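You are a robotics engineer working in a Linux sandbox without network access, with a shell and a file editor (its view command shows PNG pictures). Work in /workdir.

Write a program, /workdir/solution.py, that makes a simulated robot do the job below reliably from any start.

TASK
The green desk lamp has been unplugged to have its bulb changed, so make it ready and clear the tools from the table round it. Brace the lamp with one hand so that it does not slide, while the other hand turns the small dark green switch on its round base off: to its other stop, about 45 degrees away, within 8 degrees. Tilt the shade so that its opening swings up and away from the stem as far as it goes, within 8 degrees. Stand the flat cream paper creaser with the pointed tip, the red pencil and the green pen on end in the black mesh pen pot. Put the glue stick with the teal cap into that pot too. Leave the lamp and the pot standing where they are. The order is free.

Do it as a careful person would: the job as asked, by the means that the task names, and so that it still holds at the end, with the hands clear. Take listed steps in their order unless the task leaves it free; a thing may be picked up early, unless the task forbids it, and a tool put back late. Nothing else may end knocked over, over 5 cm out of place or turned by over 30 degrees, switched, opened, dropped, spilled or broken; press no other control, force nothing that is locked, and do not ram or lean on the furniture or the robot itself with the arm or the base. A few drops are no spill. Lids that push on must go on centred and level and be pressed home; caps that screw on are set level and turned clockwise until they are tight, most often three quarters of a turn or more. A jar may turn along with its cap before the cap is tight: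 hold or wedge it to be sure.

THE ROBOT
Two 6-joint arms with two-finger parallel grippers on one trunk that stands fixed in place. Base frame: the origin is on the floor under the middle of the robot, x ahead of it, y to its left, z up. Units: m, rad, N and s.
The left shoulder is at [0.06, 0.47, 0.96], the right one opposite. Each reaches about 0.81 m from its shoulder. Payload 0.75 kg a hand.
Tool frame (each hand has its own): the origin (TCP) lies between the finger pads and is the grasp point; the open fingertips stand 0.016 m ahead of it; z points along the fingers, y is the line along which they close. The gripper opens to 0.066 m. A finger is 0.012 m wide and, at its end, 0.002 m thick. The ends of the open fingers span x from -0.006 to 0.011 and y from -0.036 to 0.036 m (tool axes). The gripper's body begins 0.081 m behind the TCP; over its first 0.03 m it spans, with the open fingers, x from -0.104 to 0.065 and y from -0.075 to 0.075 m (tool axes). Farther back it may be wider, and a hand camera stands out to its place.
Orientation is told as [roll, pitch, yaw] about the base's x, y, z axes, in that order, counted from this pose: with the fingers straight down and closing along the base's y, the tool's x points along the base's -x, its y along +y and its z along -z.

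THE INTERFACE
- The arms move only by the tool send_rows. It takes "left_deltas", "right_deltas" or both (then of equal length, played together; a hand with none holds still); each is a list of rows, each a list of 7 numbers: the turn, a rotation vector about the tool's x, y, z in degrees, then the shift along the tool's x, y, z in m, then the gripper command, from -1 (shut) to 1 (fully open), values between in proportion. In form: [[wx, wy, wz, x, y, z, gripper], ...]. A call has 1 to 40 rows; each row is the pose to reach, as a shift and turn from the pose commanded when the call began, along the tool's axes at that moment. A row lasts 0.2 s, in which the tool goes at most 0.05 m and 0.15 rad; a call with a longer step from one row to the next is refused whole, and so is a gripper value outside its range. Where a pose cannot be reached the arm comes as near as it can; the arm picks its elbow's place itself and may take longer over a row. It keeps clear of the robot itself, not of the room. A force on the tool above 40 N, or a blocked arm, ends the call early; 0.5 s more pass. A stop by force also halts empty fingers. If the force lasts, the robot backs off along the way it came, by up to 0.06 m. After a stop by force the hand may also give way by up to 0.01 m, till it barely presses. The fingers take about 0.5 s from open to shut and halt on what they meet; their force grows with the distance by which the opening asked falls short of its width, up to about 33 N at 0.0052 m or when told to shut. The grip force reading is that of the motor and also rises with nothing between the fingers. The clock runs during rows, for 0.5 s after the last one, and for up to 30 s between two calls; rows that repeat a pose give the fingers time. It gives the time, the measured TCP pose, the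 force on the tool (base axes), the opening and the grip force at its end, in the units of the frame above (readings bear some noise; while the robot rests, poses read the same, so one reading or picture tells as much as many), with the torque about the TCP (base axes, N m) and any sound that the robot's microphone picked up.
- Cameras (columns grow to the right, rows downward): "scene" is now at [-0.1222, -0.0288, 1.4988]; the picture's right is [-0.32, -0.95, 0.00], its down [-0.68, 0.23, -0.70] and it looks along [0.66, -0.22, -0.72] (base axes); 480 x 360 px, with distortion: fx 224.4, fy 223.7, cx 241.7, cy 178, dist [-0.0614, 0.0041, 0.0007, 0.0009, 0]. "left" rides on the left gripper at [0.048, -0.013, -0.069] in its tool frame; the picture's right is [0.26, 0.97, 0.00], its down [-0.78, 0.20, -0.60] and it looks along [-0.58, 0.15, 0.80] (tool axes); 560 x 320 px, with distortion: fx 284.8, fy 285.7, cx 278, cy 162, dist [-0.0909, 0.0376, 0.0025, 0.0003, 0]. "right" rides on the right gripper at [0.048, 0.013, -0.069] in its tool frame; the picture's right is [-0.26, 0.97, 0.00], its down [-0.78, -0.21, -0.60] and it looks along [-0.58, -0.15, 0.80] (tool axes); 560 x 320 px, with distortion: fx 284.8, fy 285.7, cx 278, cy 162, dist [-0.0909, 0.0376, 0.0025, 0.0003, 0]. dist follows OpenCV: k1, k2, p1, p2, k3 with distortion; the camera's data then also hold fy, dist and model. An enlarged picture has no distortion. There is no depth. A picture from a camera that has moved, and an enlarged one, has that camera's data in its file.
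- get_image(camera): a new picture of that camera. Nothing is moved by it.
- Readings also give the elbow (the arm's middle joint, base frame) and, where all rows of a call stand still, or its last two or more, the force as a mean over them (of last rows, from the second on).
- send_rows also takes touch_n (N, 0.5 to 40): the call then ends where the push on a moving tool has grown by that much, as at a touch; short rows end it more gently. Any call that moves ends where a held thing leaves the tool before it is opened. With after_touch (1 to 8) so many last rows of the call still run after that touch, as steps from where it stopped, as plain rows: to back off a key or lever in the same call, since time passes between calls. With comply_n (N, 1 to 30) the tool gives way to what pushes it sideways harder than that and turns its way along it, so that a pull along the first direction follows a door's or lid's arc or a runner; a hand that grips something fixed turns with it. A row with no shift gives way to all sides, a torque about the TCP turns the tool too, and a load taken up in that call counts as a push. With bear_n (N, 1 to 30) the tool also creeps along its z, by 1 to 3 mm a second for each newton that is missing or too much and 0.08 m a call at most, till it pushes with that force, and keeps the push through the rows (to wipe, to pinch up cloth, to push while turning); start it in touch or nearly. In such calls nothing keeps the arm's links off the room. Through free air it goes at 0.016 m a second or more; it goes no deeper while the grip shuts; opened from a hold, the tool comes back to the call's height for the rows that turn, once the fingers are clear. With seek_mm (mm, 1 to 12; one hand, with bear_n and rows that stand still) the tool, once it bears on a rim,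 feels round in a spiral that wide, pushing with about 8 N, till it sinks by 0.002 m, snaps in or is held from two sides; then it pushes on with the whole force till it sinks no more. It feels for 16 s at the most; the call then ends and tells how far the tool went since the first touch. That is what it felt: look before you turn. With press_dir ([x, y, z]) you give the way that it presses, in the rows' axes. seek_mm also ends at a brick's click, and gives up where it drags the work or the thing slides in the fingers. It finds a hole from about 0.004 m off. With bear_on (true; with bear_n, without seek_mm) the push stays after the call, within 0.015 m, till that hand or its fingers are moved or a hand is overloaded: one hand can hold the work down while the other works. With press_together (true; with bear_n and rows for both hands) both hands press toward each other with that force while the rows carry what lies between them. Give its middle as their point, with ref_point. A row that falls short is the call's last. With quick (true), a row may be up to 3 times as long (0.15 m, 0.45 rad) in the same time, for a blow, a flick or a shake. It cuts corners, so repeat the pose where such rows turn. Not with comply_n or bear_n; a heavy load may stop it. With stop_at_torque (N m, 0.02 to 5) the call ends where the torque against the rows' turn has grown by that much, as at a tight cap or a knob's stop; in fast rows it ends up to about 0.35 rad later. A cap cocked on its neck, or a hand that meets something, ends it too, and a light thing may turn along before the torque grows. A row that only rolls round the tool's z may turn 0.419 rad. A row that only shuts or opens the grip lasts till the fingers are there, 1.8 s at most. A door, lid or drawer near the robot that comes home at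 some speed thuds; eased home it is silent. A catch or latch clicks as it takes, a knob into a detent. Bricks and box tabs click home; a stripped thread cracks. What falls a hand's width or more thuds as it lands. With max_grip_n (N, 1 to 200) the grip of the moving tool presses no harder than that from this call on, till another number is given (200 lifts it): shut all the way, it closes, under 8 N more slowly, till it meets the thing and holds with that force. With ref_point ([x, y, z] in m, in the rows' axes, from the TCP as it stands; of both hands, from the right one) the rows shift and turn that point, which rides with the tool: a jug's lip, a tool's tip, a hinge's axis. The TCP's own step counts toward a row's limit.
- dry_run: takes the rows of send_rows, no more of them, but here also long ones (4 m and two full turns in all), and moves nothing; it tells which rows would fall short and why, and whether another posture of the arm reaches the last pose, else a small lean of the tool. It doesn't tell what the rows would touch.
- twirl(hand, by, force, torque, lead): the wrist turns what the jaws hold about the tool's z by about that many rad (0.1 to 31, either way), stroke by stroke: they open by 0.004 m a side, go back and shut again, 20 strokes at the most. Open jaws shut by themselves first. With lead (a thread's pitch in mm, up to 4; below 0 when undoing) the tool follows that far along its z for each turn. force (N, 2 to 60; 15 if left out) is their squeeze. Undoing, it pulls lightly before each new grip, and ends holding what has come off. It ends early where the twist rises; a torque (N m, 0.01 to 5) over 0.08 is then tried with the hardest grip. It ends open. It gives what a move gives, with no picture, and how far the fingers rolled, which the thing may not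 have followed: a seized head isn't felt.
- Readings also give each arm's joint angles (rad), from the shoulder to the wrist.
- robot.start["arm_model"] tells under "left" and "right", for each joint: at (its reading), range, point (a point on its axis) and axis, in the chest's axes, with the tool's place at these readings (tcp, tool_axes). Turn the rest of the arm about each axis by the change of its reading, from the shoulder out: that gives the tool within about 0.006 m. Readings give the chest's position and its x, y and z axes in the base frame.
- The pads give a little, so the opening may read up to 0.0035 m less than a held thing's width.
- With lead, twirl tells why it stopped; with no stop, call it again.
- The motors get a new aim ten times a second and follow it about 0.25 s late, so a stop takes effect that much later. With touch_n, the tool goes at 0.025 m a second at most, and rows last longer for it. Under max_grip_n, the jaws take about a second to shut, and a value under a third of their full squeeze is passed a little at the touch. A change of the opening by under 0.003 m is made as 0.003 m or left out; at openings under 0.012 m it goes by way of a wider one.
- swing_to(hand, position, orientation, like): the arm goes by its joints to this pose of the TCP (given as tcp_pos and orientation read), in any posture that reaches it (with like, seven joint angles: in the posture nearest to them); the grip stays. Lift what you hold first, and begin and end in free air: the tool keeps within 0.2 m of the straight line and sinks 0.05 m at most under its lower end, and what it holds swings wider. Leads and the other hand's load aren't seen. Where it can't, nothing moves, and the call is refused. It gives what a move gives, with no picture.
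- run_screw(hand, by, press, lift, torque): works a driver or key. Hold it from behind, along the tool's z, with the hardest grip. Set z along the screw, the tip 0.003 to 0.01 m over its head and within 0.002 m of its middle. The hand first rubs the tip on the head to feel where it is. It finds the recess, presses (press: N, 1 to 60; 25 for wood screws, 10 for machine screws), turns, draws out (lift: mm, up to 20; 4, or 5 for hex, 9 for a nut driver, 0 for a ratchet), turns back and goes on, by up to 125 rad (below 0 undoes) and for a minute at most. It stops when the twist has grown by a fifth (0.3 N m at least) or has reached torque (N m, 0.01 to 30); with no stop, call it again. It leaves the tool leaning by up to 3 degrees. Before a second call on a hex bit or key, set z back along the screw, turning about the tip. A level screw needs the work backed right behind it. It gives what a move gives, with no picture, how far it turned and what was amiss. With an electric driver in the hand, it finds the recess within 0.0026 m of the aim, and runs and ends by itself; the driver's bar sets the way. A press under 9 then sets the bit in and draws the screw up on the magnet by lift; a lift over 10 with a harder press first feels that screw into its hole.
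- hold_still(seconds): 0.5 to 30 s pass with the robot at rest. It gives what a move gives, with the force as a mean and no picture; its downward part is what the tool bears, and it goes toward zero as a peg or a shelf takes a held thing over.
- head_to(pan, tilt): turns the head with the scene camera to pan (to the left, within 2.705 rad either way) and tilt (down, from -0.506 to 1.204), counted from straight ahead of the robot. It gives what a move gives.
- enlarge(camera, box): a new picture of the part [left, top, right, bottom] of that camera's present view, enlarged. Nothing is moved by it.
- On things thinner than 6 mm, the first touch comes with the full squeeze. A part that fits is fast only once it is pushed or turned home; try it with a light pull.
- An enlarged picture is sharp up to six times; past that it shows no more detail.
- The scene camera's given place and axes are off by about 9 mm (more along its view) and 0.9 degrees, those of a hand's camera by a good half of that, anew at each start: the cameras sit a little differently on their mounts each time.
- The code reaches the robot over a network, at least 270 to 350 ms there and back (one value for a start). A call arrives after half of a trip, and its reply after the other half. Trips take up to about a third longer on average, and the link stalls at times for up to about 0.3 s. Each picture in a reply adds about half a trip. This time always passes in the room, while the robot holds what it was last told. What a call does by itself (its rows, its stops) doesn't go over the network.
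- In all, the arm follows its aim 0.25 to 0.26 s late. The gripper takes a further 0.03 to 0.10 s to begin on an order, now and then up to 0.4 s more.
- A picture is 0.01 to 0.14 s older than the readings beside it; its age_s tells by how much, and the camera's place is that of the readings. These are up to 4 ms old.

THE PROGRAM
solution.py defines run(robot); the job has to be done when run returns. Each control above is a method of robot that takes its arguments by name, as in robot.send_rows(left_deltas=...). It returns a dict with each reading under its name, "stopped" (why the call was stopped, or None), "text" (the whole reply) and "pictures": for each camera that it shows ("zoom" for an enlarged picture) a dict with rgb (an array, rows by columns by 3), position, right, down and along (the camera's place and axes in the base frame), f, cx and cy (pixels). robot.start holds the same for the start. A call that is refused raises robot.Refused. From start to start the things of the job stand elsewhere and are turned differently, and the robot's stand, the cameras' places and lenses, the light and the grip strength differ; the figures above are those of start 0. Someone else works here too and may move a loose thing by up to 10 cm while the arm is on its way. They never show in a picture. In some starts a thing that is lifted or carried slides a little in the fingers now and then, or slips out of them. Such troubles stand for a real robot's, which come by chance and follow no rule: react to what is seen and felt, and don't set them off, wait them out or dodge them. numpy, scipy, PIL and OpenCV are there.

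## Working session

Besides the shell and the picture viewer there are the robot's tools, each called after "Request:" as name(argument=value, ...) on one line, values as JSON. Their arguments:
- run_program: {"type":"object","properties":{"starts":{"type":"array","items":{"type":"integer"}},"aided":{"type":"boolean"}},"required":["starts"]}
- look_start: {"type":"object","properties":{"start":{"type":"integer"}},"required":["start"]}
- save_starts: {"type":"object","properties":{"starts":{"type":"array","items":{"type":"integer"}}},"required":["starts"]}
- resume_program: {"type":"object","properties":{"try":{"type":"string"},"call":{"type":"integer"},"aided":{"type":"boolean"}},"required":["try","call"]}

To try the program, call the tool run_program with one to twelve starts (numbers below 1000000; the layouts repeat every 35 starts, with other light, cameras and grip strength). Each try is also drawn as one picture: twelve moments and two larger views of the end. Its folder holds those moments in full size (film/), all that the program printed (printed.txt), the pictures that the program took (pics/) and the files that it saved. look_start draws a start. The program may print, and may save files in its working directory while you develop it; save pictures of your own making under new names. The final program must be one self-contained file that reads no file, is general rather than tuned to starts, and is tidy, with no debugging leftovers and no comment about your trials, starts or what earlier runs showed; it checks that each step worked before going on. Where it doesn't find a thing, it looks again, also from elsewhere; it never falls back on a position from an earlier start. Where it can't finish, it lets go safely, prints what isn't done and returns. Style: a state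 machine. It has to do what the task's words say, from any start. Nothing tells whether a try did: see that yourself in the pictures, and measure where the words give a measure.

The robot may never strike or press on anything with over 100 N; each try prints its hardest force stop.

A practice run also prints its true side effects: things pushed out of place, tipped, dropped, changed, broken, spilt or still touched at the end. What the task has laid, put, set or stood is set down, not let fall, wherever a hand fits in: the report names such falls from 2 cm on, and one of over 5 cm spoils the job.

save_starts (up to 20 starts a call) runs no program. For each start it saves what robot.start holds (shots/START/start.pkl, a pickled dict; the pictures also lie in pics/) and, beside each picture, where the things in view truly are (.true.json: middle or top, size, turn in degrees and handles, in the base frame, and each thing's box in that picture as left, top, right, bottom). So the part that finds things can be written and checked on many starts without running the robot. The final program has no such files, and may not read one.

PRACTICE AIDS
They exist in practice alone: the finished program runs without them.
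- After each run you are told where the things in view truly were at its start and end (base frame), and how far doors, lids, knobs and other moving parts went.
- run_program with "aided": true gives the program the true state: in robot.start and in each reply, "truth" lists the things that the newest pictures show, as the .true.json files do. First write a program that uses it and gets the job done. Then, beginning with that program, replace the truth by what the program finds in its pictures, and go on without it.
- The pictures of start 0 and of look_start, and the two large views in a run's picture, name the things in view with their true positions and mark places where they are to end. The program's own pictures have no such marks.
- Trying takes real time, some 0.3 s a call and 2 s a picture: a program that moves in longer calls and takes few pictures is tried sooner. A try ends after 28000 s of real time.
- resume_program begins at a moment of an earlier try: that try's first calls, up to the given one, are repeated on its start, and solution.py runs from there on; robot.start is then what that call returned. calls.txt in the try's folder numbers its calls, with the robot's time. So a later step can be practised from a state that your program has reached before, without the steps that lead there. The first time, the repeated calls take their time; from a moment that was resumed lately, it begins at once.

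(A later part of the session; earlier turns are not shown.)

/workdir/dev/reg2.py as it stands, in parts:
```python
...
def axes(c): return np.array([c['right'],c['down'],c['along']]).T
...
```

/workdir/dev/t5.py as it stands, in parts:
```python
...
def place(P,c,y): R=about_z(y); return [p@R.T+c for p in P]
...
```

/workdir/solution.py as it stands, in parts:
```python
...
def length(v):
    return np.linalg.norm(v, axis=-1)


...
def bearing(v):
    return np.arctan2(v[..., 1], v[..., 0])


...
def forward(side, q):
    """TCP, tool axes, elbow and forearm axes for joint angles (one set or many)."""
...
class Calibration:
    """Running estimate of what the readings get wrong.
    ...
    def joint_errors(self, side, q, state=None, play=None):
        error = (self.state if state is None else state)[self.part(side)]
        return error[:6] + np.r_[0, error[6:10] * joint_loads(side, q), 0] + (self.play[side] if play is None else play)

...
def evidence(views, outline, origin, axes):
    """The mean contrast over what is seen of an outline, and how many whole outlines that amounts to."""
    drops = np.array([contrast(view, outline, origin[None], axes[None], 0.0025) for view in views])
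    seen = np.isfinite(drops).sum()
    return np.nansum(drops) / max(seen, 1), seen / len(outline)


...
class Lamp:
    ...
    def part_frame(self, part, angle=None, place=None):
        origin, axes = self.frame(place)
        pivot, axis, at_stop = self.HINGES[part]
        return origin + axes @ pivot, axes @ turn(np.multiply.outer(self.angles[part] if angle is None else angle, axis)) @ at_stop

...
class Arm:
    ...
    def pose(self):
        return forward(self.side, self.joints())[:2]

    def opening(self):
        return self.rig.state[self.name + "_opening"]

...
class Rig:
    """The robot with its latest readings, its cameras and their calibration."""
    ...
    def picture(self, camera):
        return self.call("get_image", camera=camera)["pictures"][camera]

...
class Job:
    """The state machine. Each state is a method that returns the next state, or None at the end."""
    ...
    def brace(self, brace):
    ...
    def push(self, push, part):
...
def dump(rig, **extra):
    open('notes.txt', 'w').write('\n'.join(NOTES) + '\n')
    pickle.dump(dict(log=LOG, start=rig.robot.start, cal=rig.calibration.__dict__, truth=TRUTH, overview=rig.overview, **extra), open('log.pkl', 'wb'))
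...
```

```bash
                                      (base + (-0.07, 0.05 * arm.side, 0), (0.7, -0.2 * arm.side, -1))):
                looks.append((self.look(arm, target, 0.3, direction), arm.side, arm.read_joints(), self.rig.calibration.play[arm.side]))
            self.withdraw(arm)
        if not all(self.rig.calibration.matches.values()):
            raise Trouble("a hand's pictures don't match the table")
        views = [View(view.picture, *self.rig.calibration.hand_pose(side, q, play=play), view.clear) for view, side, q, play in looks]
        self.survey(views)
        known = self.lamp.cones() + self.pot.cones() + self.desk.tool_cones("table")
        self.desk.clutter = Clutter([self.desk.table] + views, known, self.lamp.frame()[0])
        return self.choose

    def review(self):
        for arm in self.arms:
            self.withdraw(arm)
        self.survey()
        return self.choose

    def choose(self):
        """Take the next task in order; one that keeps failing lets the others go first."""
        left = [task for task, count in self.attempts.items() if count < self.ATTEMPTS and not self.done(task)]
        if not left:
            return self.report
        self.task, self.setbacks = min(left, key=lambda task: self.attempts[task] // 3), 0
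        self.attempts[self.task] += 1
        if self.tool is None:
            return self.brace
        return self.reach if self.tool.place else self.search

    def search(self):
        tool = self.tool
        if not self.look_round(lambda views: self.locate(tool, views, views)):
            self.attempts[self.task] += 2
            raise Trouble(f"the {tool.name} is not to be seen")
        return self.reach if tool.place == "table" else self.choose

    # States: the lamp

    def brace(self):
        self.plan = self.desk.plan_braced_push(self.task)
        brace, planned = self.plan.brace, self.lamp.frame()[0]
        arm = brace.arm
        arm.set_opening(0.045)
        self.go(arm, brace.q[0])
        shift = self.sight_lamp(arm, "switch")[1] + self.lamp.frame()[0] - planned
        arm.way_out = [-HOVER * brace.axes[:, 2]]
        arm.line(brace.tcps[-1] + shift, brace.axes, settle=True)
        arm.set_opening(0.0)
        if not 0.005 < arm.opening() < 0.018:
            raise Trouble("the fingers missed the stem")
        return self.push

    def push(self):
        push, arm = self.plan.push, self.plan.push.arm
        arm.set_opening(0.0)
        self.go(arm, push.q[0])
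        shift = self.sight_lamp(arm, self.task)[1]
        tcps = self.desk.push_path(self.task, push.axes[None], push.offsets[None], push.overlaps[None], 5)[0][0] + shift
        q = solve_line(arm.side, tcps, push.axes)[0]
        arm.way_out = [-HOVER * push.axes[:, 2]]
        arm.line(tcps[1], push.axes, settle=True)
        arm.way_out.insert(0, 2.5 * PUSHES[self.task][1] * unit(tcps[2] - tcps[-1]))
        arm.press_along(np.r_[q[3:], q[-1:]])
        arm.back_off()
        return self.check_part

    def check_part(self):
        arm = self.plan.push.arm
        if self.task == "switch":
            self.lamp.measure("switch", self.sight_lamp(arm, "switch")[0], 0.002)
        else:
            self.lamp.measure("shade", [self.rig.hand_look(arm), self.shade_close_up()], 0.005)
        self.withdraw(arm)
        return self.review

    # States: the tools

    def reach(self):
        tool = self.tool
        self.grasp = self.desk.plan_grasp(tool)
        arm = self.grasp.arm
        arm.set_opening(tool.width + COMING)
        self.go(arm, self.grasp.q[0])
        hand = self.rig.hand_look(arm)
        found = tool.sight_nearby([hand, hand, self.rig.close_up(ring(tool.centre, 0.13))])
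        if found.clarity < 0.45 or length(found.centre - tool.centre) > 0.015:
            raise Trouble(f"the {tool.name} is not where it was")
        tool.put("table", found.centre, found.axes)
        return self.take

    def take(self):
        tool, arm = self.tool, self.grasp.arm
        tcp, axes = hand_for(self.grasp.grip, tool.centre, tool.axes)
        arm.way_out = [-HOVER * axes[:, 2]]
        arm.line(tcp - 0.008 * axes[:, 2] + 0.002 * UP, axes, settle=True)
        arm.line(tcp - 0.002 * UP * (tool.thickness < 0.012), axes, 0.03, free=False)
        arm.set_opening(0.0)
        if not tool.thickness - 0.005 < arm.opening() < tool.width + 0.004 or not arm.holds():
            raise Trouble(f"the fingers missed the {tool.name}")
        tool.place, arm.way_out = "hand", [0.06 * UP]
        arm.back_off()
        self.sight_grip()
        return self.put_down if self.grasp.takers else self.aim

    def aim(self):
        """Bring the tool over the pot, and keep correcting till both are seen where the plan has them."""
        tool, arm, near = self.tool, self.grasp.arm, None
        for _ in range(5):
            self.plan = best_of(self.desk.gentlest_insert(arm, tool, self.grasp.grip, finely=True, near=near),
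                                f"there is no way into the pot with the {tool.name}")
            pot, grip, near = self.pot.centre, self.grasp.grip, self.plan.q[0]
            self.carry(near)
            if not self.pot.find(self.sight_grip(ring(self.pot.centre, 0.14))):
                raise Trouble("the pot is not to be seen")
            slid = length(tool.balls(*grip) - tool.balls(*self.grasp.grip)).max()
            if length(self.pot.centre - pot) < 0.008 and slid < 0.008:
                foot = self.plan.axes.T @ (self.plan.feet - self.plan.tcps[3])
                moved = self.grasp.grip[0] + self.grasp.grip[1] @ grip[1].T @ (foot - grip[0]) - foot
                self.plan.tcps = self.plan.tcps + self.pot.centre - pot - self.plan.axes @ moved
                return self.insert
        raise Trouble(f"the {tool.name} doesn't stay over the pot")

    def insert(self):
        tool, arm, plan = self.tool, self.grasp.arm, self.plan
        arm.line(plan.tcps[0] - 0.01 * plan.upward, plan.axes, settle=True)
        arm.way_out = [plan.tcps[0] - plan.tcps[3]]
        arm.line(plan.tcps[3], plan.axes, 0.06, free=False)
        tcp, axes = arm.pose()
        tool.put("pot", tcp + axes @ self.grasp.grip[0], axes @ self.grasp.grip[1])
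        arm.way_out = [plan.tcps[5] - plan.tcps[4], 0.04 * UP]
        arm.set_opening(tool.width + GOING)
        arm.back_off()
        return self.check_pot

    def check_pot(self):
        arm = self.grasp.arm
        self.withdraw(arm)
        view = self.look(self.arms[0], self.pot.centre + 0.08 * UP, 0.27, (0, -0.35, -1))
        self.withdraw(self.arms[0])
        self.survey([view])
        return self.choose

    def put_down(self):
        tool, arm, takers = self.tool, self.grasp.arm, self.grasp.takers
        self.grasp.takers = ()
        plan = best_of(self.desk.plan_put_down(arm, tool, self.grasp.grip, takers), f"there is no room to lay the {tool.name} down")
        self.carry(plan.q[-1])
        self.sight_grip()
        tcp, axes = hand_for(self.grasp.grip, plan.centre, plan.tool_axes)
        arm.line(tcp + 0.015 * UP, axes, settle=True)
        arm.way_out = [0.06 * UP]
        arm.line(tcp, axes, 0.03, free=False)
        tool.put("table", plan.centre, plan.tool_axes)
        arm.way_out = [-HOVER * axes[:, 2]]
        arm.set_opening(tool.width + GOING)
        return self.review

    # States: setbacks and the end

    def recover(self):
        """Set down what is held, come clear of everything and look afresh."""
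        self.rig.call("hold_still", seconds=1.0)
        if self.tool and self.tool.place == "hand":
            if self.grasp.arm.holds():
                self.grasp.arm.back_off()
                return self.put_down
            self.tool.place = None
        return self.review if self.desk.clutter else self.calibrate

    def give_up(self):
        for arm in self.arms:
            if self.tool and self.tool.place == "hand" and arm is self.grasp.arm:
                tcp, axes = arm.pose()
                lowest = (tcp + self.tool.balls(*self.grasp.grip)[:, :3] @ axes.T)[:, 2].min()
                arm.line(tcp - (lowest - TABLE - self.tool.thickness / 2) * UP, speed=0.04, free=False)
                self.tool.place, arm.way_out = None, [0.08 * UP]
            self.withdraw(arm)
        return self.report

    def report(self):
        undone = [f"the {task} is not {'in the pot' if task in self.tools else 'at its stop'}" for task in self.attempts if not self.done(task)]
        print("Not done: " + "; ".join(undone) + "." if undone else "The job is done.")


def run(robot):
    Job(robot).run()
E
cat > dev/fake.py <<'E'
from off import *
import truth as TR
def fake(s):
    T=TR.truth(s); robot=SimpleNamespace(start=TR.start(s)); rig=Rig(robot); rig.state=dict(rig.state)
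    for h in SIDES: rig.state[h+'_joint angles']=list(np.insert(HOME,2,0))
    rig.table=TableMap([rig.calibration.scene_view(robot.start['pictures']['scene'])])
    d=Desk(rig); d.table=rig.table; L=T['green desk lamp']; d.lamp.place=np.r_[L['centre'][:2],np.radians(L['yaw']-90)]
    d.pot.centre=at_height(T['pen pot']['centre'],TABLE); d.clutter=SimpleNamespace(distance=lambda p:np.ones(p.shape[:-1]))
    for t in d.tools:
        tt=T.get(t.name.replace('paper creaser','bone folder'))
        if tt is None: continue
        c,a=t.resting(np.array([[*tt['centre'][:2],np.radians(tt['yaw'])]]),t.stands); t.put('table',c[0],a[0])
    return d,T
def att(R): 
    z=R[:,2]; return f"az{np.degrees(bearing(z)):.0f} t{np.degrees(np.arccos(np.clip(-z[2],-1,1))):.0f}"
E
cat > dev/p2.py <<'E'
from fake import *
for s in map(int,sys.argv[1:]):
    d,T=fake(s); msg=f"{s} pot{d.pot.centre[:2]}"
    for t in d.tools:
        if t.place is None: msg+=' | ?'; continue
        t0=time.time()
        try:
            g=d.plan_grasp(t); A=forward(g.arm.side,g.q[2])[1]; msg+=f" | {g.arm.name[0]}{'R' if g.takers else ''} {g.merit:.1f} {att(A)}"
            if not g.takers:
                p=d.gentlest_insert(g.arm,t,g.grip,finely=True)[0]; msg+=f" >{p.merit:.1f} {att(p.axes)}"
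                t.put('pot',p.tcps[3]+p.axes@g.grip[0],p.axes@g.grip[1])
            else: t.place=None
        except Trouble as e: msg+=' | NONE'; t.place=None
        msg+=f' {time.time()-t0:.0f}s'; d.lamp.angles['shade']=0
    print(msg,flush=True)
E
cd dev; (python3 p2.py 0 1 2 3 4 5 & python3 p2.py 6 7 8 9 10 11; wait) 2>&1
```

```text
0 pot[0.44 0.14] | l 4.3 az-25 t15 >2.2 az-120 t15 2s | l 4.6 az-5 t15 >2.2 az-62 t67 7s | r 3.6 az-151 t0 >1.2 az75 t81 3s | l 4.3 az124 t0 >1.8 az-105 t96 4s
6 pot[0.49  0.275] | rR 3.1 az-143 t0 9s | l 5.7 az-153 t15 >3.1 az-90 t66 3s | rR 2.7 az16 t0 5s | l 5.4 az146 t0 >2.4 az-45 t90 3s
1 pot[0.372 0.276] | l 4.7 az-13 t15 >2.2 az-180 t15 1s | l 5.0 az8 t15 >2.3 az-90 t66 3s | rR 2.3 az-152 t0 4s | l 4.5 az111 t0 >2.2 az-60 t82 4s
7 pot[0.557 0.177] | l 3.5 az-34 t30 >2.0 az-60 t30 1s | l 4.9 az-71 t15 >2.2 az-103 t69 3s | rR 2.8 az16 t0 8s | l 4.3 az-23 t0 >2.1 az-60 t82 4s
8 pot[0.456 0.353] | l 4.2 az-64 t30 >2.1 az60 t30 1s | l 4.9 az-94 t15 >2.2 az-62 t67 3s | rR 2.3 az14 t0 5s | l 5.0 az75 t0 >2.3 az-75 t81 4s
2 pot[0.508 0.257] | rR 3.3 az4 t15 15s | l 5.6 az-72 t15 >3.1 az-90 t66 3s | rR 2.9 az22 t0 8s | l 5.2 az-110 t0 >2.4 az-45 t90 4s
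3 pot[0.496 0.248] | l 4.5 az-68 t15 >2.1 az60 t15 1s | l 4.9 az-28 t15 >2.2 az-62 t67 3s | rR 2.4 az51 t0 5s | l 5.0 az132 t0 >2.3 az-75 t81 3s
9 pot[0.478 0.254] | rR 2.9 az80 t15 13s | l 4.8 az129 t0 >2.8 az-90 t81 3s | rR 1.7 az47 t15 7s | l 5.0 az28 t0 >2.2 az-60 t90 3s
4 pot[0.446 0.203] | rR 3.0 az91 t0 8s | l 5.7 az-103 t15 >3.1 az-90 t66 3s | r 3.8 az-11 t15 >1.0 az75 t75 3s | l 4.6 az-11 t0 >2.0 az-90 t90 4s
10 pot[0.433 0.238] | rR 3.5 az23 t0 10s | l 5.6 az-77 t15 >3.1 az-90 t66 3s | r 3.5 az-65 t15 >0.7 az75 t75 3s | l 4.6 az-43 t0 >2.2 az-75 t90 5s
11 pot[0.412 0.349] | l 4.7 az-78 t15 >2.1 az-60 t15 1s | l 4.9 az112 t15 >2.2 az77 t69 3s | rR 2.0 az-143 t0 3s | l 5.0 az-89 t0 >2.1 az-60 t82 3s
5 pot[0.517 0.349] | rR 3.4 az-0 t15 13s | l 5.5 az-70 t15 >3.1 az-90 t66 3s | rR 3.3 az-167 t0 9s | l 5.2 az112 t15 >2.3 az-105 t75 5s
```

```bash
cd /workdir && cat > dev/rec.py <<'E'


# ---- development recorder
import pickle, time, traceback
LOG, TRUTH, NOTES, SNAP = [], {}, [], []
def note(*a):
    s = ' '.join(np.array2string(x, precision=3, suppress_small=True) if isinstance(x, np.ndarray) else (f'{x:.2f}' if isinstance(x, float) else str(x)) for x in a)
    NOTES.append('#%d ' % len(LOG) + s)
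def mm(v): return str(np.round(np.array(v) * 1000).astype(int).tolist()).replace(' ', '')
def tru(name):
    t = TRUTH.get(name.replace('paper creaser', 'bone folder').replace('switch', 'lamp switch').replace('shade', 'lamp shade'), {})
    return t['now'] if 'now' in t else f"T{mm(t['centre'])} y{t['yaw']:.0f} t{t['tilt']}" if t else ''
def wrapm(cls, name, after):
    f = getattr(cls, name)
    def g(self, *a, **k):
        r = f(self, *a, **k); after(self, r, *a, **k); return r
    g.__name__ = name; setattr(cls, name, g)
_call = Rig.call
def _logged(self, control, **kw):
    r = _call(self, control, **kw)
    for t in r.get('truth', []): TRUTH[t['name']] = t
    keep = dict(r)
    if 'pictures' in keep: keep['pictures'] = {c: dict(p, rgb=cv2.imencode('.png', p['rgb'])[1]) for c, p in keep['pictures'].items()}
    LOG.append(dict(control=control, kw=kw, reply=keep, state={k: v for k, v in self.state.items() if k not in ('pictures', 'text', 'truth')},
                    cal=(self.calibration.state.copy(), {k: v.copy() for k, v in self.calibration.play.items()})))
    for p in r.get('pictures', {}).values(): p['call'] = len(LOG)
    if r.get('stopped'): note('STOPPED', r['stopped'])
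    return r
Rig.call = _logged
_reg = Calibration.register
def _register(self, side, q, *a):
    b = forward(side, q + self.joint_errors(side, q))[0]; ok = _reg(self, side, q, *a)
    note('  look', side, ok, mm(forward(side, q + self.joint_errors(side, q))[0] - b)); return ok
Calibration.register = _register
wrapm(Arm, 'follow', lambda s, r, w, *a, **k: note('   ', s.name[0], mm(s.pose()[0]), 'miss', mm(s.pose()[0] - forward(s.side, np.array(w)[-1])[0]), 'F%.0f' % length(s.rig.state[s.name + '_ft_force']), 'n%d' % len(w)))
wrapm(Arm, 'set_opening', lambda s, r, o: note('   ', s.name[0], 'open', round(o, 3), s.opening()))
def vs(views): return [(v.picture.get('call'), v.position, v.axes, cv2.imencode('.png', v.clear)[1], None if 'call' in v.picture else dict(v.picture, rgb=cv2.imencode('.jpg', v.rgb)[1])) for v in views]
def seen(kind):
    def f(s, r, views, *a):
        if hasattr(r, 'centre'):
            note(' ', kind, s.name, 'c%.2f s%.2f' % (r.clarity, r.seen), mm(r.centre), r.axes[:, 0].round(2), r.values if kind in ('grip', 'near') else '', tru(s.name))
            SNAP.append(dict(call=len(LOG), kind=kind, name=s.name, views=vs(views), found=vars(r), args=[getattr(x, 'centre', x) for x in a]))
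    return f
for n, k in (('sight_on_table', 'table'), ('sight_nearby', 'near'), ('sight_in_grip', 'grip'), ('sight_in_pot', 'inpot')): wrapm(Tool, n, seen(k))
def _pot(s, r, views):
    note('  pot', r, mm(s.centre), np.array(evidence(views, s.OUTLINE, s.centre, np.eye(3))), tru('pen pot'))
    SNAP.append(dict(call=len(LOG), kind='pot', name='pot', views=vs(views), found=dict(centre=s.centre, axes=np.eye(3))))
wrapm(Pot, 'find', _pot)
def _meas(s, r, part, views, spread):
    note('  measure', part, r, float(np.degrees(s.angles[part])), tru(part))
    SNAP.append(dict(call=len(LOG), kind='part', name=part, views=vs(views), found=dict(zip(('centre', 'axes'), s.part_frame(part))), place=s.place))
wrapm(Lamp, 'measure', _meas)
wrapm(Lamp, 'track', lambda s, r, v: note('  lamp', r, mm(s.place[:2]), float(np.degrees(s.place[2]) + 90), tru('green desk lamp')))
wrapm(Lamp, 'offset', lambda s, r, *a: note('  offset', mm(r)))
def att(a, q):
    z = forward(a.side, q)[1][:, 2]; return f"{a.name[0]} az{np.degrees(bearing(z)):.0f} t{np.degrees(np.arccos(np.clip(-z[2], -1, 1))):.0f}"
wrapm(Desk, 'plan_grasp', lambda s, r, t: note('  grasp', att(r.arm, r.q[2]), r.merit, 'relay' * bool(r.takers), mm(r.grip[0])))
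wrapm(Desk, 'plan_braced_push', lambda s, r, p: note('  push', att(r.push.arm, r.push.q[2]), r.push.merit, r.push.offsets, 'brace', att(r.brace.arm, r.brace.q[2]), r.brace.merit, mm(r.brace.tcps[-1])))
wrapm(Desk, 'gentlest_insert', lambda s, r, arm, *a, **k: k and r and note('  insert', att(arm, r[0].q[3]), r[0].merit, mm(r[0].feet - s.pot.centre), r[0].upward))
def _state(name):
    f = getattr(Job, name)
    def g(self):
        note('==', name, self.task, 't%.0f' % self.rig.state['clock'], 'cpu%.0f' % time.process_time())
        try: return f(self)
        except Trouble as e: note('!!', e); raise
    g.__name__ = name; setattr(Job, name, g)
for n in 'calibrate review choose search brace push check_part reach take aim insert check_pot put_down recover give_up report'.split(): _state(n)
def run(robot):
    job = Job(robot)
    try: job.run()
    finally:
        open('notes.txt', 'w').write('\n'.join(NOTES) + '\n')
        pickle.dump(dict(log=LOG, snap=SNAP, start=robot.start, cal=job.rig.calibration.__dict__, truth=TRUTH, overview=job.rig.overview,
                         clutter=job.desk.clutter and np.argwhere(job.desk.clutter.taken)), open('log.pkl', 'wb'))
E
cat src/*.py dev/rec.py > solution.py; python3 -c "
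import runpy; runpy.run_path('solution.py')"
```

```text
(no output)
```

Request:
run_program(starts=[0,2,3], aided=true)

```text
start 0: the program ran to its end; ended at 1418 s after 497 calls; force stops 1, the hardest at 40 N; side effects: none; picture: runs/011_start0/film.png
truly, at the start (base frame, m): green desk lamp middle [0.53, -0.03, 0.939], turned -90.0 degrees; lamp switch middle [0.512, 0.039, 0.79], turned to 45.0 degrees (shut 0.0, open 45.0); lamp shade middle [0.492, -0.05, 1.063], turned to 0.1 degrees (shut -35.0, open 20.0); bone folder middle [0.522, -0.172, 0.752], turned 163.0 degrees; pen pot middle [0.44, 0.14, 0.799], turned 108.0 degrees; pencil middle [0.321, 0.111, 0.754], turned 112.0 degrees; pen middle [0.353, -0.069, 0.755], turned 175.0 degrees; glue stick middle [0.411, -0.014, 0.798], turned 170.0 degrees
truly, at the end (base frame, m): green desk lamp middle [0.526, -0.03, 0.939], turned -90.0 degrees; lamp switch middle [0.5, 0.045, 0.782], turned to -0.0 degrees (shut 0.0, open 45.0); lamp shade middle [0.46, -0.049, 1.093], turned to -32.7 degrees (shut -35.0, open 20.0); bone folder middle [0.447, 0.122, 0.826], turned 76.0 degrees; pen pot middle [0.438, 0.139, 0.799], turned 111.0 degrees; pencil middle [0.422, 0.147, 0.826], turned 135.0 degrees; pen middle [0.439, 0.138, 0.815], turned 87.0 degrees; glue stick middle [0.42, 0.125, 0.802], turned 97.0 degrees
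truly, parts that move: lamp switch turns from 0 (shut) to 45 (open) degrees: 45 at the start, 0 to 45 on the way, -0 at the end; lamp shade turns from -35 (shut) to 20 (open) degrees: 0.1 at the start, -35 to 1.7 on the way, -32.7 at the end
Setback in aim: the pot is not to be seen.
Setback in reach: the pen is not where it was.
Setback in reach: the pencil is not where it was.
Setback in reach: the pencil is not where it was.
Setback in insert: the left arm was stopped: stopped in row 25 (left hand): the force on the tool passed its limit at 40 N (the readings are from after the stop); the commanded pose is now the measured one.
The job is done.

start 2: the program ran to its end; ended at 1031 s after 377 calls; force stops 0; side effects: bone folder on the floor; glue stick on the floor; bone folder was dropped, not set down; picture: runs/011_start2/film.png
truly, at the start (base frame, m): green desk lamp middle [0.58, -0.03, 0.939], turned -90.0 degrees; lamp shade middle [0.542, -0.05, 1.063], turned to 0.1 degrees (shut -35.0, open 20.0); bone folder middle [0.519, -0.294, 0.752], turned -157.0 degrees; pen pot middle [0.508, 0.257, 0.799], turned 99.0 degrees; pencil middle [0.405, 0.169, 0.754], turned 120.0 degrees; pen middle [0.349, -0.038, 0.755], turned -72.0 degrees; glue stick middle [0.468, -0.079, 0.798], turned 4.0 degrees
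truly, at the end (base frame, m): green desk lamp middle [0.579, -0.03, 0.939], turned -91.0 degrees; lamp switch middle [0.554, 0.045, 0.782], turned to -0.0 degrees (shut 0.0, open 45.0); lamp shade middle [0.512, -0.048, 1.095], turned to -34.4 degrees (shut -35.0, open 20.0); pen pot middle [0.508, 0.257, 0.799], turned 99.0 degrees; pencil middle [0.508, 0.24, 0.826], turned -77.0 degrees; pen middle [0.515, 0.253, 0.812], turned 103.0 degrees
truly, parts that move: lamp shade turns from -35 (shut) to 20 (open) degrees: 0.1 at the start, -35 to 1.3 on the way, -34.4 at the end; lamp switch turns from 0 (shut) to 45 (open) degrees: 45 at the start, 0 to 45 on the way, -0 at the end; glue gun switch slides from 0 (shut) to 7 (open) mm: 0 at the start, 0 to 0 on the way, 0 at the end
Setback in search: the glue stick is not to be seen.
Setback in reach: there is no way to get the pen into the pot.
Setback in reach: there is no way to get the pen into the pot.
Setback in reach: the paper creaser is not where it was.
Setback in reach: the paper creaser is not where it was.
Setback in search: the glue stick is not to be seen.
Setback in reach: there is no way to get the pen into the pot.
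Setback in reach: there is no way to get the pen into the pot.
Setback in reach: there is no way to get the pen into the pot.
Setback in reach: the paper creaser is not where it was.
Setback in reach: the paper creaser is not where it was.
Setback in reach: the paper creaser is not where it was.
Setback in reach: there is no way to get the pen into the pot.
Setback in reach: the paper creaser is not where it was.
Not done: the glue stick is not in the pot; the pen is not in the pot; the paper creaser is not in the pot.

start 3: the program ran to its end; ended at 1090 s after 365 calls; force stops 0; side effects: none; picture: runs/011_start3/film.png
truly, at the start (base frame, m): green desk lamp middle [0.506, -0.047, 0.939], turned -2.0 degrees; lamp switch middle [0.436, -0.062, 0.79], turned to 45.0 degrees (shut 0.0, open 45.0); lamp shade middle [0.524, -0.086, 1.063], turned to 0.0 degrees (shut -35.0, open 20.0); bone folder middle [0.485, -0.286, 0.752], turned -107.0 degrees; pen pot middle [0.496, 0.248, 0.799], turned 10.0 degrees; pencil middle [0.299, 0.256, 0.754], turned 87.0 degrees; pen middle [0.383, 0.096, 0.755], turned -28.0 degrees; glue stick middle [0.337, -0.059, 0.798], turned -98.0 degrees
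truly, at the end (base frame, m): green desk lamp middle [0.507, -0.047, 0.939], turned 1.0 degrees; lamp switch middle [0.433, -0.074, 0.782], turned to -0.0 degrees (shut 0.0, open 45.0); lamp shade middle [0.528, -0.114, 1.095], turned to -34.7 degrees (shut -35.0, open 20.0); bone folder middle [0.514, 0.239, 0.829], turned -43.0 degrees; pen pot middle [0.495, 0.247, 0.799], turned 10.0 degrees; pencil middle [0.498, 0.221, 0.833], turned 112.0 degrees; pen middle [0.495, 0.24, 0.813], turned -60.0 degrees; glue stick middle [0.475, 0.235, 0.802], turned 65.0 degrees
truly, parts that move: lamp switch turns from 0 (shut) to 45 (open) degrees: 45 at the start, 0 to 45 on the way, -0 at the end; lamp shade turns from -35 (shut) to 20 (open) degrees: 0 at the start, -35 to 1.2 on the way, -34.7 at the end; glue gun switch slides from 0 (shut) to 7 (open) mm: 0 at the start, 0 to 0 on the way, 0 at the end
Setback in aim: the pot is not to be seen.
Setback in reach: the paper creaser is not where it was.
Setback in reach: the paper creaser is not where it was.
Setback in reach: the paper creaser is not where it was.
Setback in reach: the paper creaser is not where it was.
Setback in reach: the paper creaser is not where it was.
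Not done: the paper creaser is not in the pot.
```

```bash
cd /workdir; grep -v "^#[0-9]*     . \[" runs/011_start2/notes.txt | cut -c1-150 | sed -n 1,135p
```

```text
#0 == calibrate None t0 cpu0
#19   look 1 False [0,0,0]
#20   pot True [501,282,750] [0.243 1.   ] T[508,257,799] y99 t0
#21   measure shade False 36.00 0.10
#22   table glue stick c0.90 s1.00 [469,-61,798] [ 0. -0.  1.]  T[468,-79,798] y4 t0
#22   inpot glue stick c0.08 s1.00 [492,268,802] [-0.15 -0.09  0.98]  T[468,-79,798] y4 t0
#22   table pen c0.80 s1.00 [346,-19,755] [ 0.29 -0.96  0.  ]  T[349,-38,755] y-72 t0
#22   inpot pen c0.14 s1.00 [521,270,824] [-0.12  0.06  0.99]  T[349,-38,755] y-72 t0
#22   table paper creaser c0.95 s1.00 [522,-277,752] [-0.91 -0.41  0.  ]  T[519,-294,752] y-157 t0
#22   inpot paper creaser c0.09 s1.00 [505,308,830] [-0.35 -0.29 -0.89]  T[519,-294,752] y-157 t0
#22   table pencil c0.93 s1.00 [401,190,754] [-0.5   0.86  0.  ]  T[405,169,754] y120 t0
#22   inpot pencil c0.08 s1.00 [516,305,836] [-0.05 -0.3  -0.95]  T[405,169,754] y120 t0
#25   look 1 True [1,8,6]
#27   look 1 True [1,2,-7]
#29   look 1 True [-5,-1,-4]
#34   look -1 True [3,0,1]
#36   look -1 True [0,-2,-1]
#38   look -1 True [-1,1,0]
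#41   lamp False [520,-59] 228.73 T[580,-30,939] y-90 t0
#41   pot True [505,257,750] [0.235 1.74 ] T[508,257,799] y99 t0
#42   measure shade True 35.58 0.10
#43   table glue stick c0.92 s1.00 [469,-77,798] [0. 0. 1.]  T[468,-79,798] y4 t0
#43   table pen c0.82 s1.00 [351,-36,755] [ 0.29 -0.96  0.  ]  T[349,-38,755] y-72 t0
#43   table paper creaser c0.98 s1.00 [521,-292,752] [-0.92 -0.4   0.  ]  T[519,-294,752] y-157 t0
#43   table pencil c0.96 s1.00 [406,170,754] [-0.5   0.87  0.  ]  T[405,169,754] y120 t0
#43 == choose None t105 cpu42
#43 == reach glue stick t105 cpu42
#43   grasp r az4 t30 3.23 relay [-15,0,39]
#44     r open 0.05 0.05
#47   look -1 True [-1,0,-1]
#48   near glue stick c0.69 s2.26 [467,-78,798] [0. 0. 1.] [-0.002 -0.001 -0.   ] T[468,-79,798] y4 t0
#48 == take glue stick t149 cpu56
#51     r open 0.00 0.02
#53   look -1 True [0,0,0]
#54   grip glue stick c0.86 s0.55 [463,-80,858] [ 0.08 -0.03  1.  ] [ 0.003  0.001 -0.006 -0.063  0.049] T[467,-81,852] y4 t1
#54 == put_down glue stick t162 cpu57
#57   look -1 True [3,-1,1]
#58   grip glue stick c0.65 s1.05 [287,102,857] [ 0.02 -0.07  1.  ] [ 0.    -0.004  0.002  0.069 -0.001] T[292,103,853] y100 t4
#63     r open 0.04 0.04
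#63 == review glue stick t193 cpu62
#67   lamp True [581,-30] 269.44 T[580,-30,939] y-90 t0
#67   pot True [505,255,750] [0.345 1.   ] T[508,257,799] y99 t0
#68   measure shade True 35.47 0.10
#69   table glue stick c0.12 s0.92 [678,-341,762] [ 0.87 -0.49  0.  ]  T[354,152,13] y131 t90
#69   inpot glue stick c0.07 s1.00 [500,234,802] [-0.17 -0.01  0.99]  T[354,152,13] y131 t90
#69   table pen c0.81 s1.00 [350,-38,755] [ 0.29 -0.96  0.  ]  T[349,-38,755] y-72 t0
#69   table paper creaser c0.98 s1.00 [520,-294,752] [-0.92 -0.39  0.  ]  T[519,-294,752] y-157 t0
#69   table pencil c0.95 s1.00 [405,169,754] [-0.49  0.87  0.  ]  T[405,169,754] y120 t0
#69 == choose glue stick t204 cpu65
#69 == search glue stick t204 cpu65
#71   look 1 True [1,0,1]
#71   inpot glue stick c0.00 s1.00 [490,238,802] [ 0.13 -0.11  0.99]  T[354,152,13] y131 t90
#73   look 1 True [0,0,-1]
#73   table glue stick c0.20 s0.95 [663,-272,798] [ 0. -0.  1.]  T[354,152,13] y131 t90
#73   inpot glue stick c0.16 s1.00 [505,261,797] [ 0.45  0.05 -0.89]  T[354,152,13] y131 t90
#75   look 1 True [-1,1,1]
#75   inpot glue stick c0.00 s0.00 [487,253,802] [ 0.06 -0.08  1.  ]  T[354,152,13] y131 t90
#77     r open 0.07 0.07
#79   look -1 True [-1,1,0]
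#79   inpot glue stick c0.00 s0.00 [487,253,802] [ 0.06 -0.08  1.  ]  T[354,152,13] y131 t90
#81   look -1 True [0,-1,-1]
#81   inpot glue stick c0.00 s0.00 [504,257,798] [ 0.29 -0.3   0.91]  T[354,152,13] y131 t90
#83   look -1 True [0,0,1]
#83   inpot glue stick c0.00 s0.00 [487,253,802] [ 0.06 -0.08  1.  ]  T[354,152,13] y131 t90
#84 !! the glue stick is not to be seen
#84 == recover glue stick t251 cpu72
#85 == review glue stick t253 cpu72
#87   lamp True [581,-30] 268.91 T[580,-30,939] y-90 t0
#87   pot True [504,256,750] [0.347 1.   ] T[508,257,799] y99 t0
#88   measure shade True 35.59 0.10
#89   table glue stick c0.11 s0.92 [677,-341,762] [ 0.88 -0.47  0.  ]  T[354,152,13] y131 t90
#89   inpot glue stick c0.06 s1.00 [500,234,802] [-0.16 -0.    0.99]  T[354,152,13] y131 t90
#89   table pen c0.81 s1.00 [350,-37,755] [ 0.29 -0.96  0.  ]  T[349,-38,755] y-72 t0
#89   table paper creaser c0.98 s1.00 [519,-293,752] [-0.92 -0.4   0.  ]  T[519,-294,752] y-157 t0
#89   table pencil c0.96 s1.00 [405,169,754] [-0.49  0.87  0.  ]  T[405,169,754] y120 t0
#89 == choose glue stick t253 cpu74
#89 == brace switch t253 cpu74
#89   push l az-30 t30 0.44 [0. 0.] brace r az60 t70 2.21 [581,-30,834]
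#90     r open 0.04 0.05
#92   look -1 False [0,0,0]
#93   lamp True [579,-29] 268.92 T[580,-30,939] y-90 t0
#93   offset [1,3,1]
#97     r open 0.00 0.01
#97 == push switch t282 cpu77
#98     l open 0.00 0.00
#100   look 1 True [-3,-2,-1]
#101   lamp True [580,-31] 272.69 T[580,-30,939] y-90 t0
#101   offset [-1,0,2]
#112 == check_part switch t325 cpu78
#113   look 1 True [1,0,0]
#114   lamp True [579,-30] 272.71 T[580,-30,939] y-90 t0
#114   offset [-1,1,1]
#114   measure switch True 6.85 -0.00
#115 == review switch t333 cpu79
#116     r open 0.02 0.02
#120   lamp True [580,-31] 272.04 T[580,-30,939] y-90 t0
#120   pot True [505,254,750] [0.344 1.   ] T[508,257,799] y99 t0
#121   measure shade True 37.45 0.60
#122   table glue stick c0.11 s0.92 [679,-341,762] [ 0.87 -0.49  0.  ]  T[354,152,13] y131 t90
#122   inpot glue stick c0.07 s1.00 [501,233,802] [-0.17 -0.01  0.99]  T[354,152,13] y131 t90
#122   table pen c0.81 s1.00 [351,-38,755] [ 0.29 -0.96  0.  ]  T[349,-38,755] y-72 t0
#122   table paper creaser c0.98 s1.00 [520,-295,752] [-0.92 -0.4   0.  ]  T[519,-294,752] y-157 t0
#122   table pencil c0.95 s1.00 [406,168,754] [-0.49  0.87  0.  ]  T[405,169,754] y120 t0
#122 == choose switch t347 cpu82
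#122 == brace switch t347 cpu82
#122   push l az-90 t30 1.09 [0. 0.] brace r az24 t70 2.24 [581,-31,834]
#123     r open 0.04 0.05
#126   look -1 False [0,0,0]
#127   lamp True [580,-31] 272.18 T[580,-30,939] y-90 t0
#127   offset [2,0,-1]
#131     r open 0.00 0.01
#131 == push switch t380 cpu85
#132     l open 0.00 0.00
#134   look 1 True [1,1,1]
#135   lamp True [579,-29] 271.98 T[579,-30,939] y-90 t0
#135   offset [1,0,0]
#143 == check_part switch t411 cpu86
#144   look 1 True [0,1,0]
#145   lamp True [577,-27] 272.46 T[578,-29,939] y-89 t0
#145   offset [1,0,0]
#145   measure switch True 4.38 -0.00
#146 == review switch t420 cpu88
#147     r open 0.02 0.02
#152   lamp True [578,-28] 272.44 T[578,-29,939] y-89 t0
#152   pot True [504,256,750] [0.345 1.   ] T[508,257,799] y99 t0
#153   measure shade True 37.74 1.00
#154   table glue stick c0.11 s0.92 [677,-340,762] [ 0.88 -0.48  0.  ]  T[354,152,13] y131 t90
#154   inpot glue stick c0.07 s1.00 [500,234,802] [-0.17 -0.01  0.99]  T[354,152,13] y131 t90
#154   table pen c0.81 s1.00 [350,-37,755] [ 0.29 -0.96  0.  ]  T[349,-38,755] y-72 t0
#154   table paper creaser c0.98 s1.00 [519,-293,752] [-0.92 -0.4   0.  ]  T[519,-294,752] y-157 t0
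#154   table pencil c0.96 s1.00 [405,169,754] [-0.49  0.87  0.  ]  T[405,169,754] y120 t0
#154 == choose switch t437 cpu91
#154 == brace shade t437 cpu91
#154   push r az90 t105 -0.09 [0.015 0.   ] brace l az-60 t90 4.27 [591,-27,958]
#155     l open 0.04 0.05
```

View /workdir/runs/011_start2/film.png

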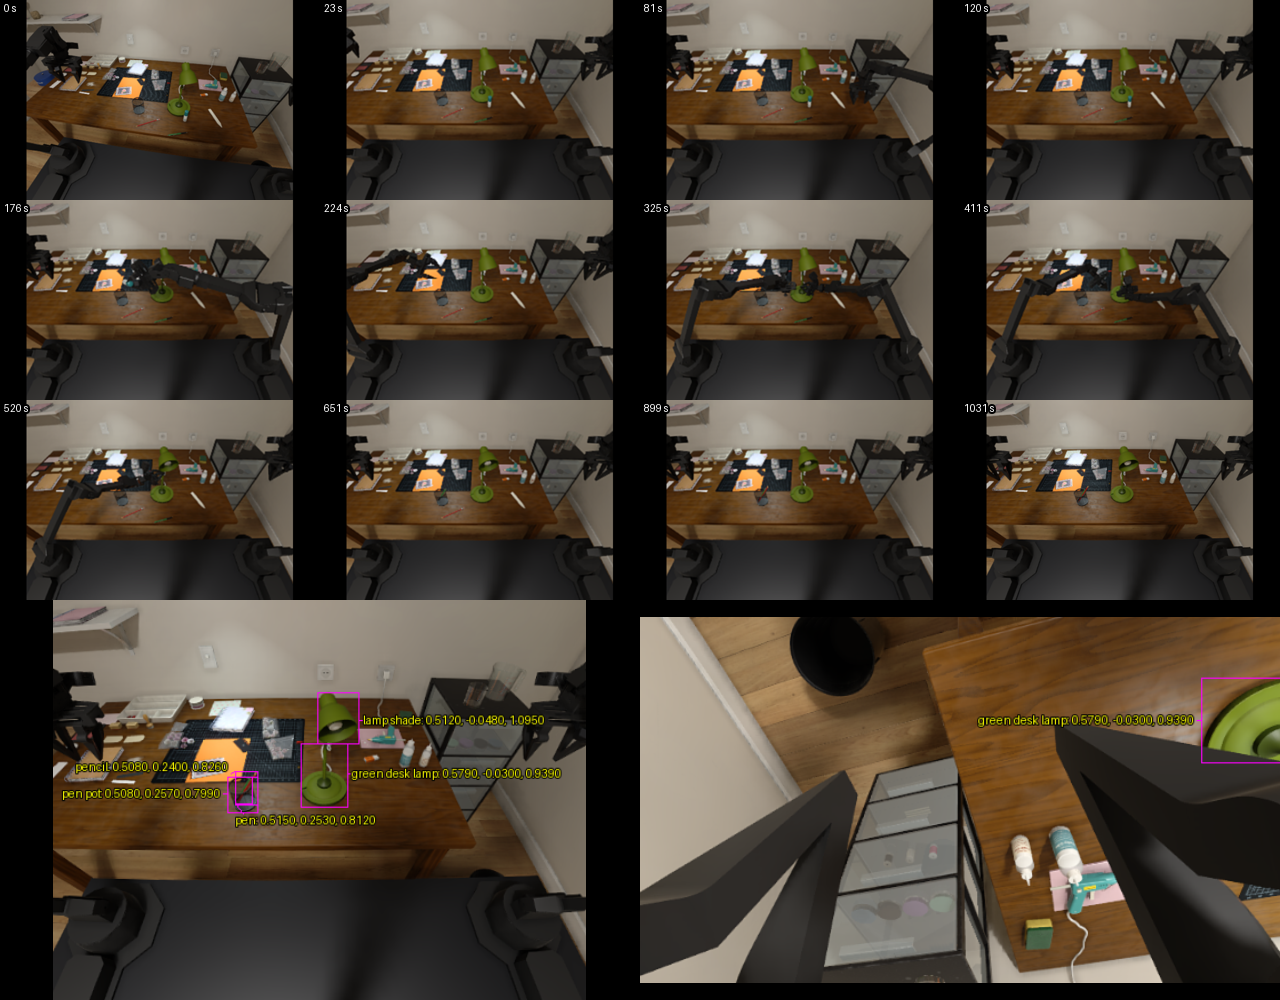

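```bash
cd /workdir; ls -la --time-style=full-iso runs/011_*/log.pkl runs/011_*/solution.py | awk '{print $5,$7,$9}'; for s in 0 3; do echo "=== $s"; grep -E "==|!!|grasp|insert|grip|pot (True|False)|near|measure sw" runs/011_start$s/notes.txt | grep -vE "== (choose|review|take|check_part|push)" | sed -E 's/ +/ /g; s/ T\[[^]]*\] y[-0-9]* t0$//; s/\[ ?-?[0-9]\.[0-9 .-]*\] \[/[/' | cut -c1-110 | awk '/pot True/{if(p)next; p=1; print; next}{p=0;print}' | head -75; done
```

```text
71378808 09:19:54.362938143 runs/011_start0/log.pkl
98970 08:53:05.042278622 runs/011_start0/solution.py
72409418 09:14:12.606953491 runs/011_start2/log.pkl
98970 08:53:05.136084723 runs/011_start2/solution.py
58232816 09:13:13.850956130 runs/011_start3/log.pkl
98970 08:53:04.569842342 runs/011_start3/solution.py
=== 0
#0 == calibrate None t0 cpu0
#16 pot True [415,137,750] [0.356 1. ]
#40 == reach glue stick t90 cpu25
#40 grasp l az-28 t15 4.27 [-6,0,43]
#45 near glue stick c0.65 s2.95 [404,-16,798] [-0.001 0.001 -0.022]
#51 grip glue stick c0.69 s1.08 [407,-15,839] [-0.004 -0.001 0.015 0.054 0.006] T[411,-14,855] y170 t1
#51 == aim glue stick t124 cpu28
#51 insert l az-118 t12 2.58 [5,8,9] [0. 0. 1.]
#55 grip glue stick c0.64 s1.11 [437,148,931] [ 0.002 0.001 -0.006 -0.12 0.059] T[441,148,940] y81 t3
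#55 pot True [432,138,750] [0.237 1.87 ]
#55 insert l az-123 t19 2.10 [-5,-8,9] [0. 0. 1.]
#58 grip glue stick c0.61 s1.11 [430,131,929] [ 0. -0. -0.001 -0.004 0.037] T[432,132,938] y85 t6
#58 pot True [431,138,750] [0.207 1.65 ]
#58 == insert glue stick t148 cpu33
#64 == check_pot glue stick t167 cpu33
#71 pot True [432,137,750] [0.263 2. ]
#73 == brace switch t187 cpu38
#98 measure switch True 6.61 -0.00
#104 pot True [432,137,750] [0.365 1. ]
#106 == brace switch t282 cpu46
#128 measure switch True 4.54 -0.00
#135 pot True [432,137,750] [0.372 1. ]
#137 == brace switch t370 cpu55
#160 measure switch True 5.36 -0.00
#167 pot True [431,139,750] [0.376 1. ]
#169 == brace shade t460 cpu63
#198 pot True [431,139,750] [0.375 1. ]
#200 == reach pen t559 cpu72
#200 grasp r az51 t0 3.27 [42,0,11]
#204 near pen c0.94 s1.94 [349,-71,755] [-0. -0.001 -0.002]
#210 grip pen c0.87 s1.34 [335,-70,829] [ 0.019 -0.001 0.005 0.421 0.026]
#210 == aim pen t589 cpu76
#210 insert r az49 t107 0.19 [-5,-8,9] [0. 0.159 0.987]
#214 grip pen c0.49 s1.25 [419,156,978] [-0.016 -0.003 0.03 0.622 0.045] T[440,165,957] y22 t107
#214 pot False [431,139,750] [0.249 0.36 ]
#214 !! the pot is not to be seen
#214 == recover pen t603 cpu78
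#215 == put_down pen t607 cpu78
#219 grip pen c0.53 s1.22 [320,-99,816] [0.005 0.002 0.007 0.281 0.001] T[332,-106,801] y-55 t69
#226 pot True [431,139,750] [0.376 1. ]
#228 == reach pen t649 cpu84
#228 grasp r az123 t30 4.27 [-35,0,36]
#232 near pen c0.03 s3.00 [336,-114,755] [ 0.005 0.005 -0.011] T[393,-44,755] y-44 t162
#232 !! the pen is not where it was
#232 == recover pen t666 cpu87
#236 pot True [431,139,750] [0.375 1. ]
#238 == reach pen t677 cpu91
#238 grasp l az-44 t15 4.65 [-33,0,22]
#243 near pen c0.66 s2.25 [387,-46,755] [-0.001 0. 0.002] T[393,-44,755] y-44 t162
#252 grip pen c0.55 s1.22 [368,-26,782] [ 0.014 -0.001 0.002 0.838 0.056] T[393,-44,817] y-44 t170
#252 == aim pen t719 cpu96
#252 insert l az-6 t27 2.14 [0,18,9] [0. 0. 1.]
#256 grip pen c0.63 s1.22 [446,150,960] [0.005 0. 0.001 0.264 0.041] T[400,164,961] y166 t136
#256 pot True [429,139,750] [0.29 1.43]
#256 insert l az1 t20 1.54 [9,16,9] [-0.138 0.08 0.987]
#259 grip pen c0.49 s1.41 [409,172,952] [ 0. -0.002 -0.005 -0.045 -0.032] T[365,173,956] y178 t143
#259 pot True [429,139,750] [0.261 1.87 ]
#259 insert l az-18 t15 1.34 [-18,0,9] [0. 0.159 0.987]
#262 grip pen c0.44 s1.56 [409,170,940] [-0.002 0.001 0.006 -0.002 -0.002] T[367,169,956] y-173 t147
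#262 pot True [430,139,750] [0.275 1.68 ]
#262 == insert pen t745 cpu104
#268 == check_pot pen t764 cpu104
#275 pot True [430,139,750] [0.255 2. ]
#277 == reach paper creaser t786 cpu109
#277 grasp r az-150 t0 3.99 [-41,0,14]
#282 near paper creaser c0.82 s2.74 [516,-171,752] [-0. 0. -0.001]
#288 grip paper creaser c0.88 s1.11 [514,-168,808] [-0.002 -0.001 0.005 -0.051 0.009]
#288 == aim paper creaser t819 cpu114
#288 insert r az44 t90 1.48 [0,18,9] [ 0.138 -0.08 0.987]
#292 grip paper creaser c0.51 s0.89 [457,138,962] [ 0. 0. -0.005 0.051 -0.007] T[465,137,962] y129 t91
#292 pot True [429,139,750] [0.327 0.89 ]
#292 == insert paper creaser t838 cpu116
#299 == check_pot paper creaser t860 cpu116
#306 pot True [430,139,750] [0.255 2. ]
#308 == reach pencil t886 cpu122
=== 3
#0 == calibrate None t0 cpu1
#16 pot True [485,243,750] [0.252 1. ]
#39 == reach glue stick t97 cpu25
#39 grasp l az-60 t15 4.54 [13,0,43]
#43 near glue stick c0.76 s2.58 [336,-58,798] [-0.001 -0.001 0.03 ]
#49 grip glue stick c0.59 s1.55 [338,-57,828] [ 0.009 -0.001 0.024 -0.086 -0.038]
#49 == aim glue stick t128 cpu27
#49 insert l az-123 t10 2.79 [-5,8,9] [0. 0. 1.]
#52 grip glue stick c0.49 s1.87 [486,247,922] [ 0. 0. 0.003 -0.117 -0.06 ] T[490,251,951] y-149 t5
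#52 pot True [487,249,750] [0.143 1.28 ]
#52 insert l az-151 t7 2.31 [-5,8,9] [0. 0. 1.]
#55 grip glue stick c0.39 s1.87 [482,261,925] [-0.002 0. 0.002 0.046 0.003] T[485,258,957] y-131 t13
#55 pot False [487,249,750] [0.081 1.68 ]
#55 !! the pot is not to be seen
#55 == recover glue stick t144 cpu33
#56 == put_down glue stick t150 cpu33
#59 grip glue stick c0.50 s1.89 [415,319,858] [ 0.002 -0. 0.003 -0.067 -0.022] T[425,321,891] y161 t11
#66 pot True [488,250,750] [0.235 1. ]
#68 == reach glue stick t178 cpu38
#68 grasp l az49 t15 4.66 [39,0,19]
#72 near glue stick c0.86 s1.82 [385,293,762] [-0.003 -0.001 0.023] T[393,292,763] y138 t90
#80 grip glue stick c0.65 s0.95 [383,290,786] [ 0.019 -0. 0.004 -1.233 -0.008] T[393,292,820] y139 t90
#80 == aim glue stick t212 cpu42
#80 insert l az-146 t4 2.27 [16,9,9] [0. 0. 1.]
#83 grip glue stick c0.43 s1.58 [504,258,927] [-0. -0. 0.001 -0.008 -0.005] T[522,265,958] y136 t70
#83 pot True [489,251,750] [0.136 1.47 ]
#83 == insert glue stick t221 cpu44
#89 == check_pot glue stick t241 cpu44
#96 pot True [489,249,750] [0.194 2. ]
#98 == brace switch t262 cpu48
#120 measure switch True 4.97 -0.00
#127 pot True [488,250,750] [0.27 1. ]
#129 == brace switch t359 cpu58
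#150 measure switch True 3.81 -0.00
#156 pot True [487,248,750] [0.287 1. ]
#158 == brace shade t441 cpu67
#189 pot True [488,248,750] [0.284 1. ]
#191 == reach pen t544 cpu78
#191 grasp l az-24 t0 4.68 [50,0,11]
#195 near pen c0.73 s1.69 [381,97,755] [-0. -0. -0.001]
#203 grip pen c0.92 s1.12 [380,98,811] [ 0.002 -0. 0.002 0.016 -0.011] T[382,96,811] y-29 t2
#203 == aim pen t576 cpu81
#203 insert l az-75 t84 2.17 [9,16,9] [ 0.138 -0.08 0.987]
#206 grip pen c0.78 s1.06 [522,249,941] [ 0.004 0. -0.002 -0.028 -0.002] T[527,249,943] y-26 t84
#206 pot True [487,247,750] [0.212 1. ]
#206 == insert pen t587 cpu83
#212 == check_pot pen t606 cpu83
#219 pot True [488,247,750] [0.219 2. ]
#221 == reach paper creaser t627 cpu88
#221 grasp r az31 t0 2.78 relay [-56,0,14]
#225 near paper creaser c0.92 s2.95 [482,-286,752] [-0.002 -0.001 -0.004]
#232 grip paper creaser c0.95 s1.08 [482,-285,812] [-0.001 -0.001 -0. -0.013 -0.012]
#232 == put_down paper creaser t662 cpu96
#236 grip paper creaser c0.90 s0.71 [287,3,811] [-0.001 0.002 0.001 -0.035 0.035] T[292,1,808] y80 t1
#244 pot True [488,247,750] [0.306 1. ]
#246 == reach paper creaser t700 cpu103
#246 grasp l az124 t0 4.30 [-38,0,14]
#250 near paper creaser c1.00 s2.71 [292,-1,752] [-0.001 -0.002 0.001]
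#256 grip paper creaser c0.96 s0.82 [292,-2,811] [ 0.002 -0. 0.001 -0.004 0.002] T[296,-2,810] y78 t1
#256 == aim paper creaser t729 cpu107
#256 insert l az-45 t81 1.60 [5,8,9] [ 0.138 -0.08 0.987]
#260 grip paper creaser c0.43 s1.03 [521,235,962] [ 0. 0.001 0.002 -0.009 -0.01 ] T[525,236,962] y-31 t81
#260 pot True [488,247,750] [0.24 1. ]
#260 == insert paper creaser t744 cpu109
#266 == check_pot paper creaser t767 cpu109
#273 pot True [487,247,750] [0.205 2. ]
#275 == reach pencil t789 cpu116
#275 grasp l az-63 t0 4.30 [60,0,12]
#279 near pencil c0.93 s1.59 [295,256,754] [-0.001 -0.002 -0.006]
#285 grip pencil c0.92 s0.62 [291,259,815] [ 0.002 0. 0.001 0.023 -0.002] T[296,257,813] y87 t5
#285 == aim pencil t821 cpu120
#285 insert l az-90 t82 1.63 [-5,-8,9] [ 0. -0.159 0.987]
#288 grip pencil c1.00 s1.03 [485,207,950] [ 0.013 -0.001 0.001 -0.007 0.061] T[486,204,963] y91 t82
#288 pot True [486,246,750] [0.255 1. ]
#288 insert l az-87 t82 1.46 [9,0,9] [ 0. -0.159 0.987]
```

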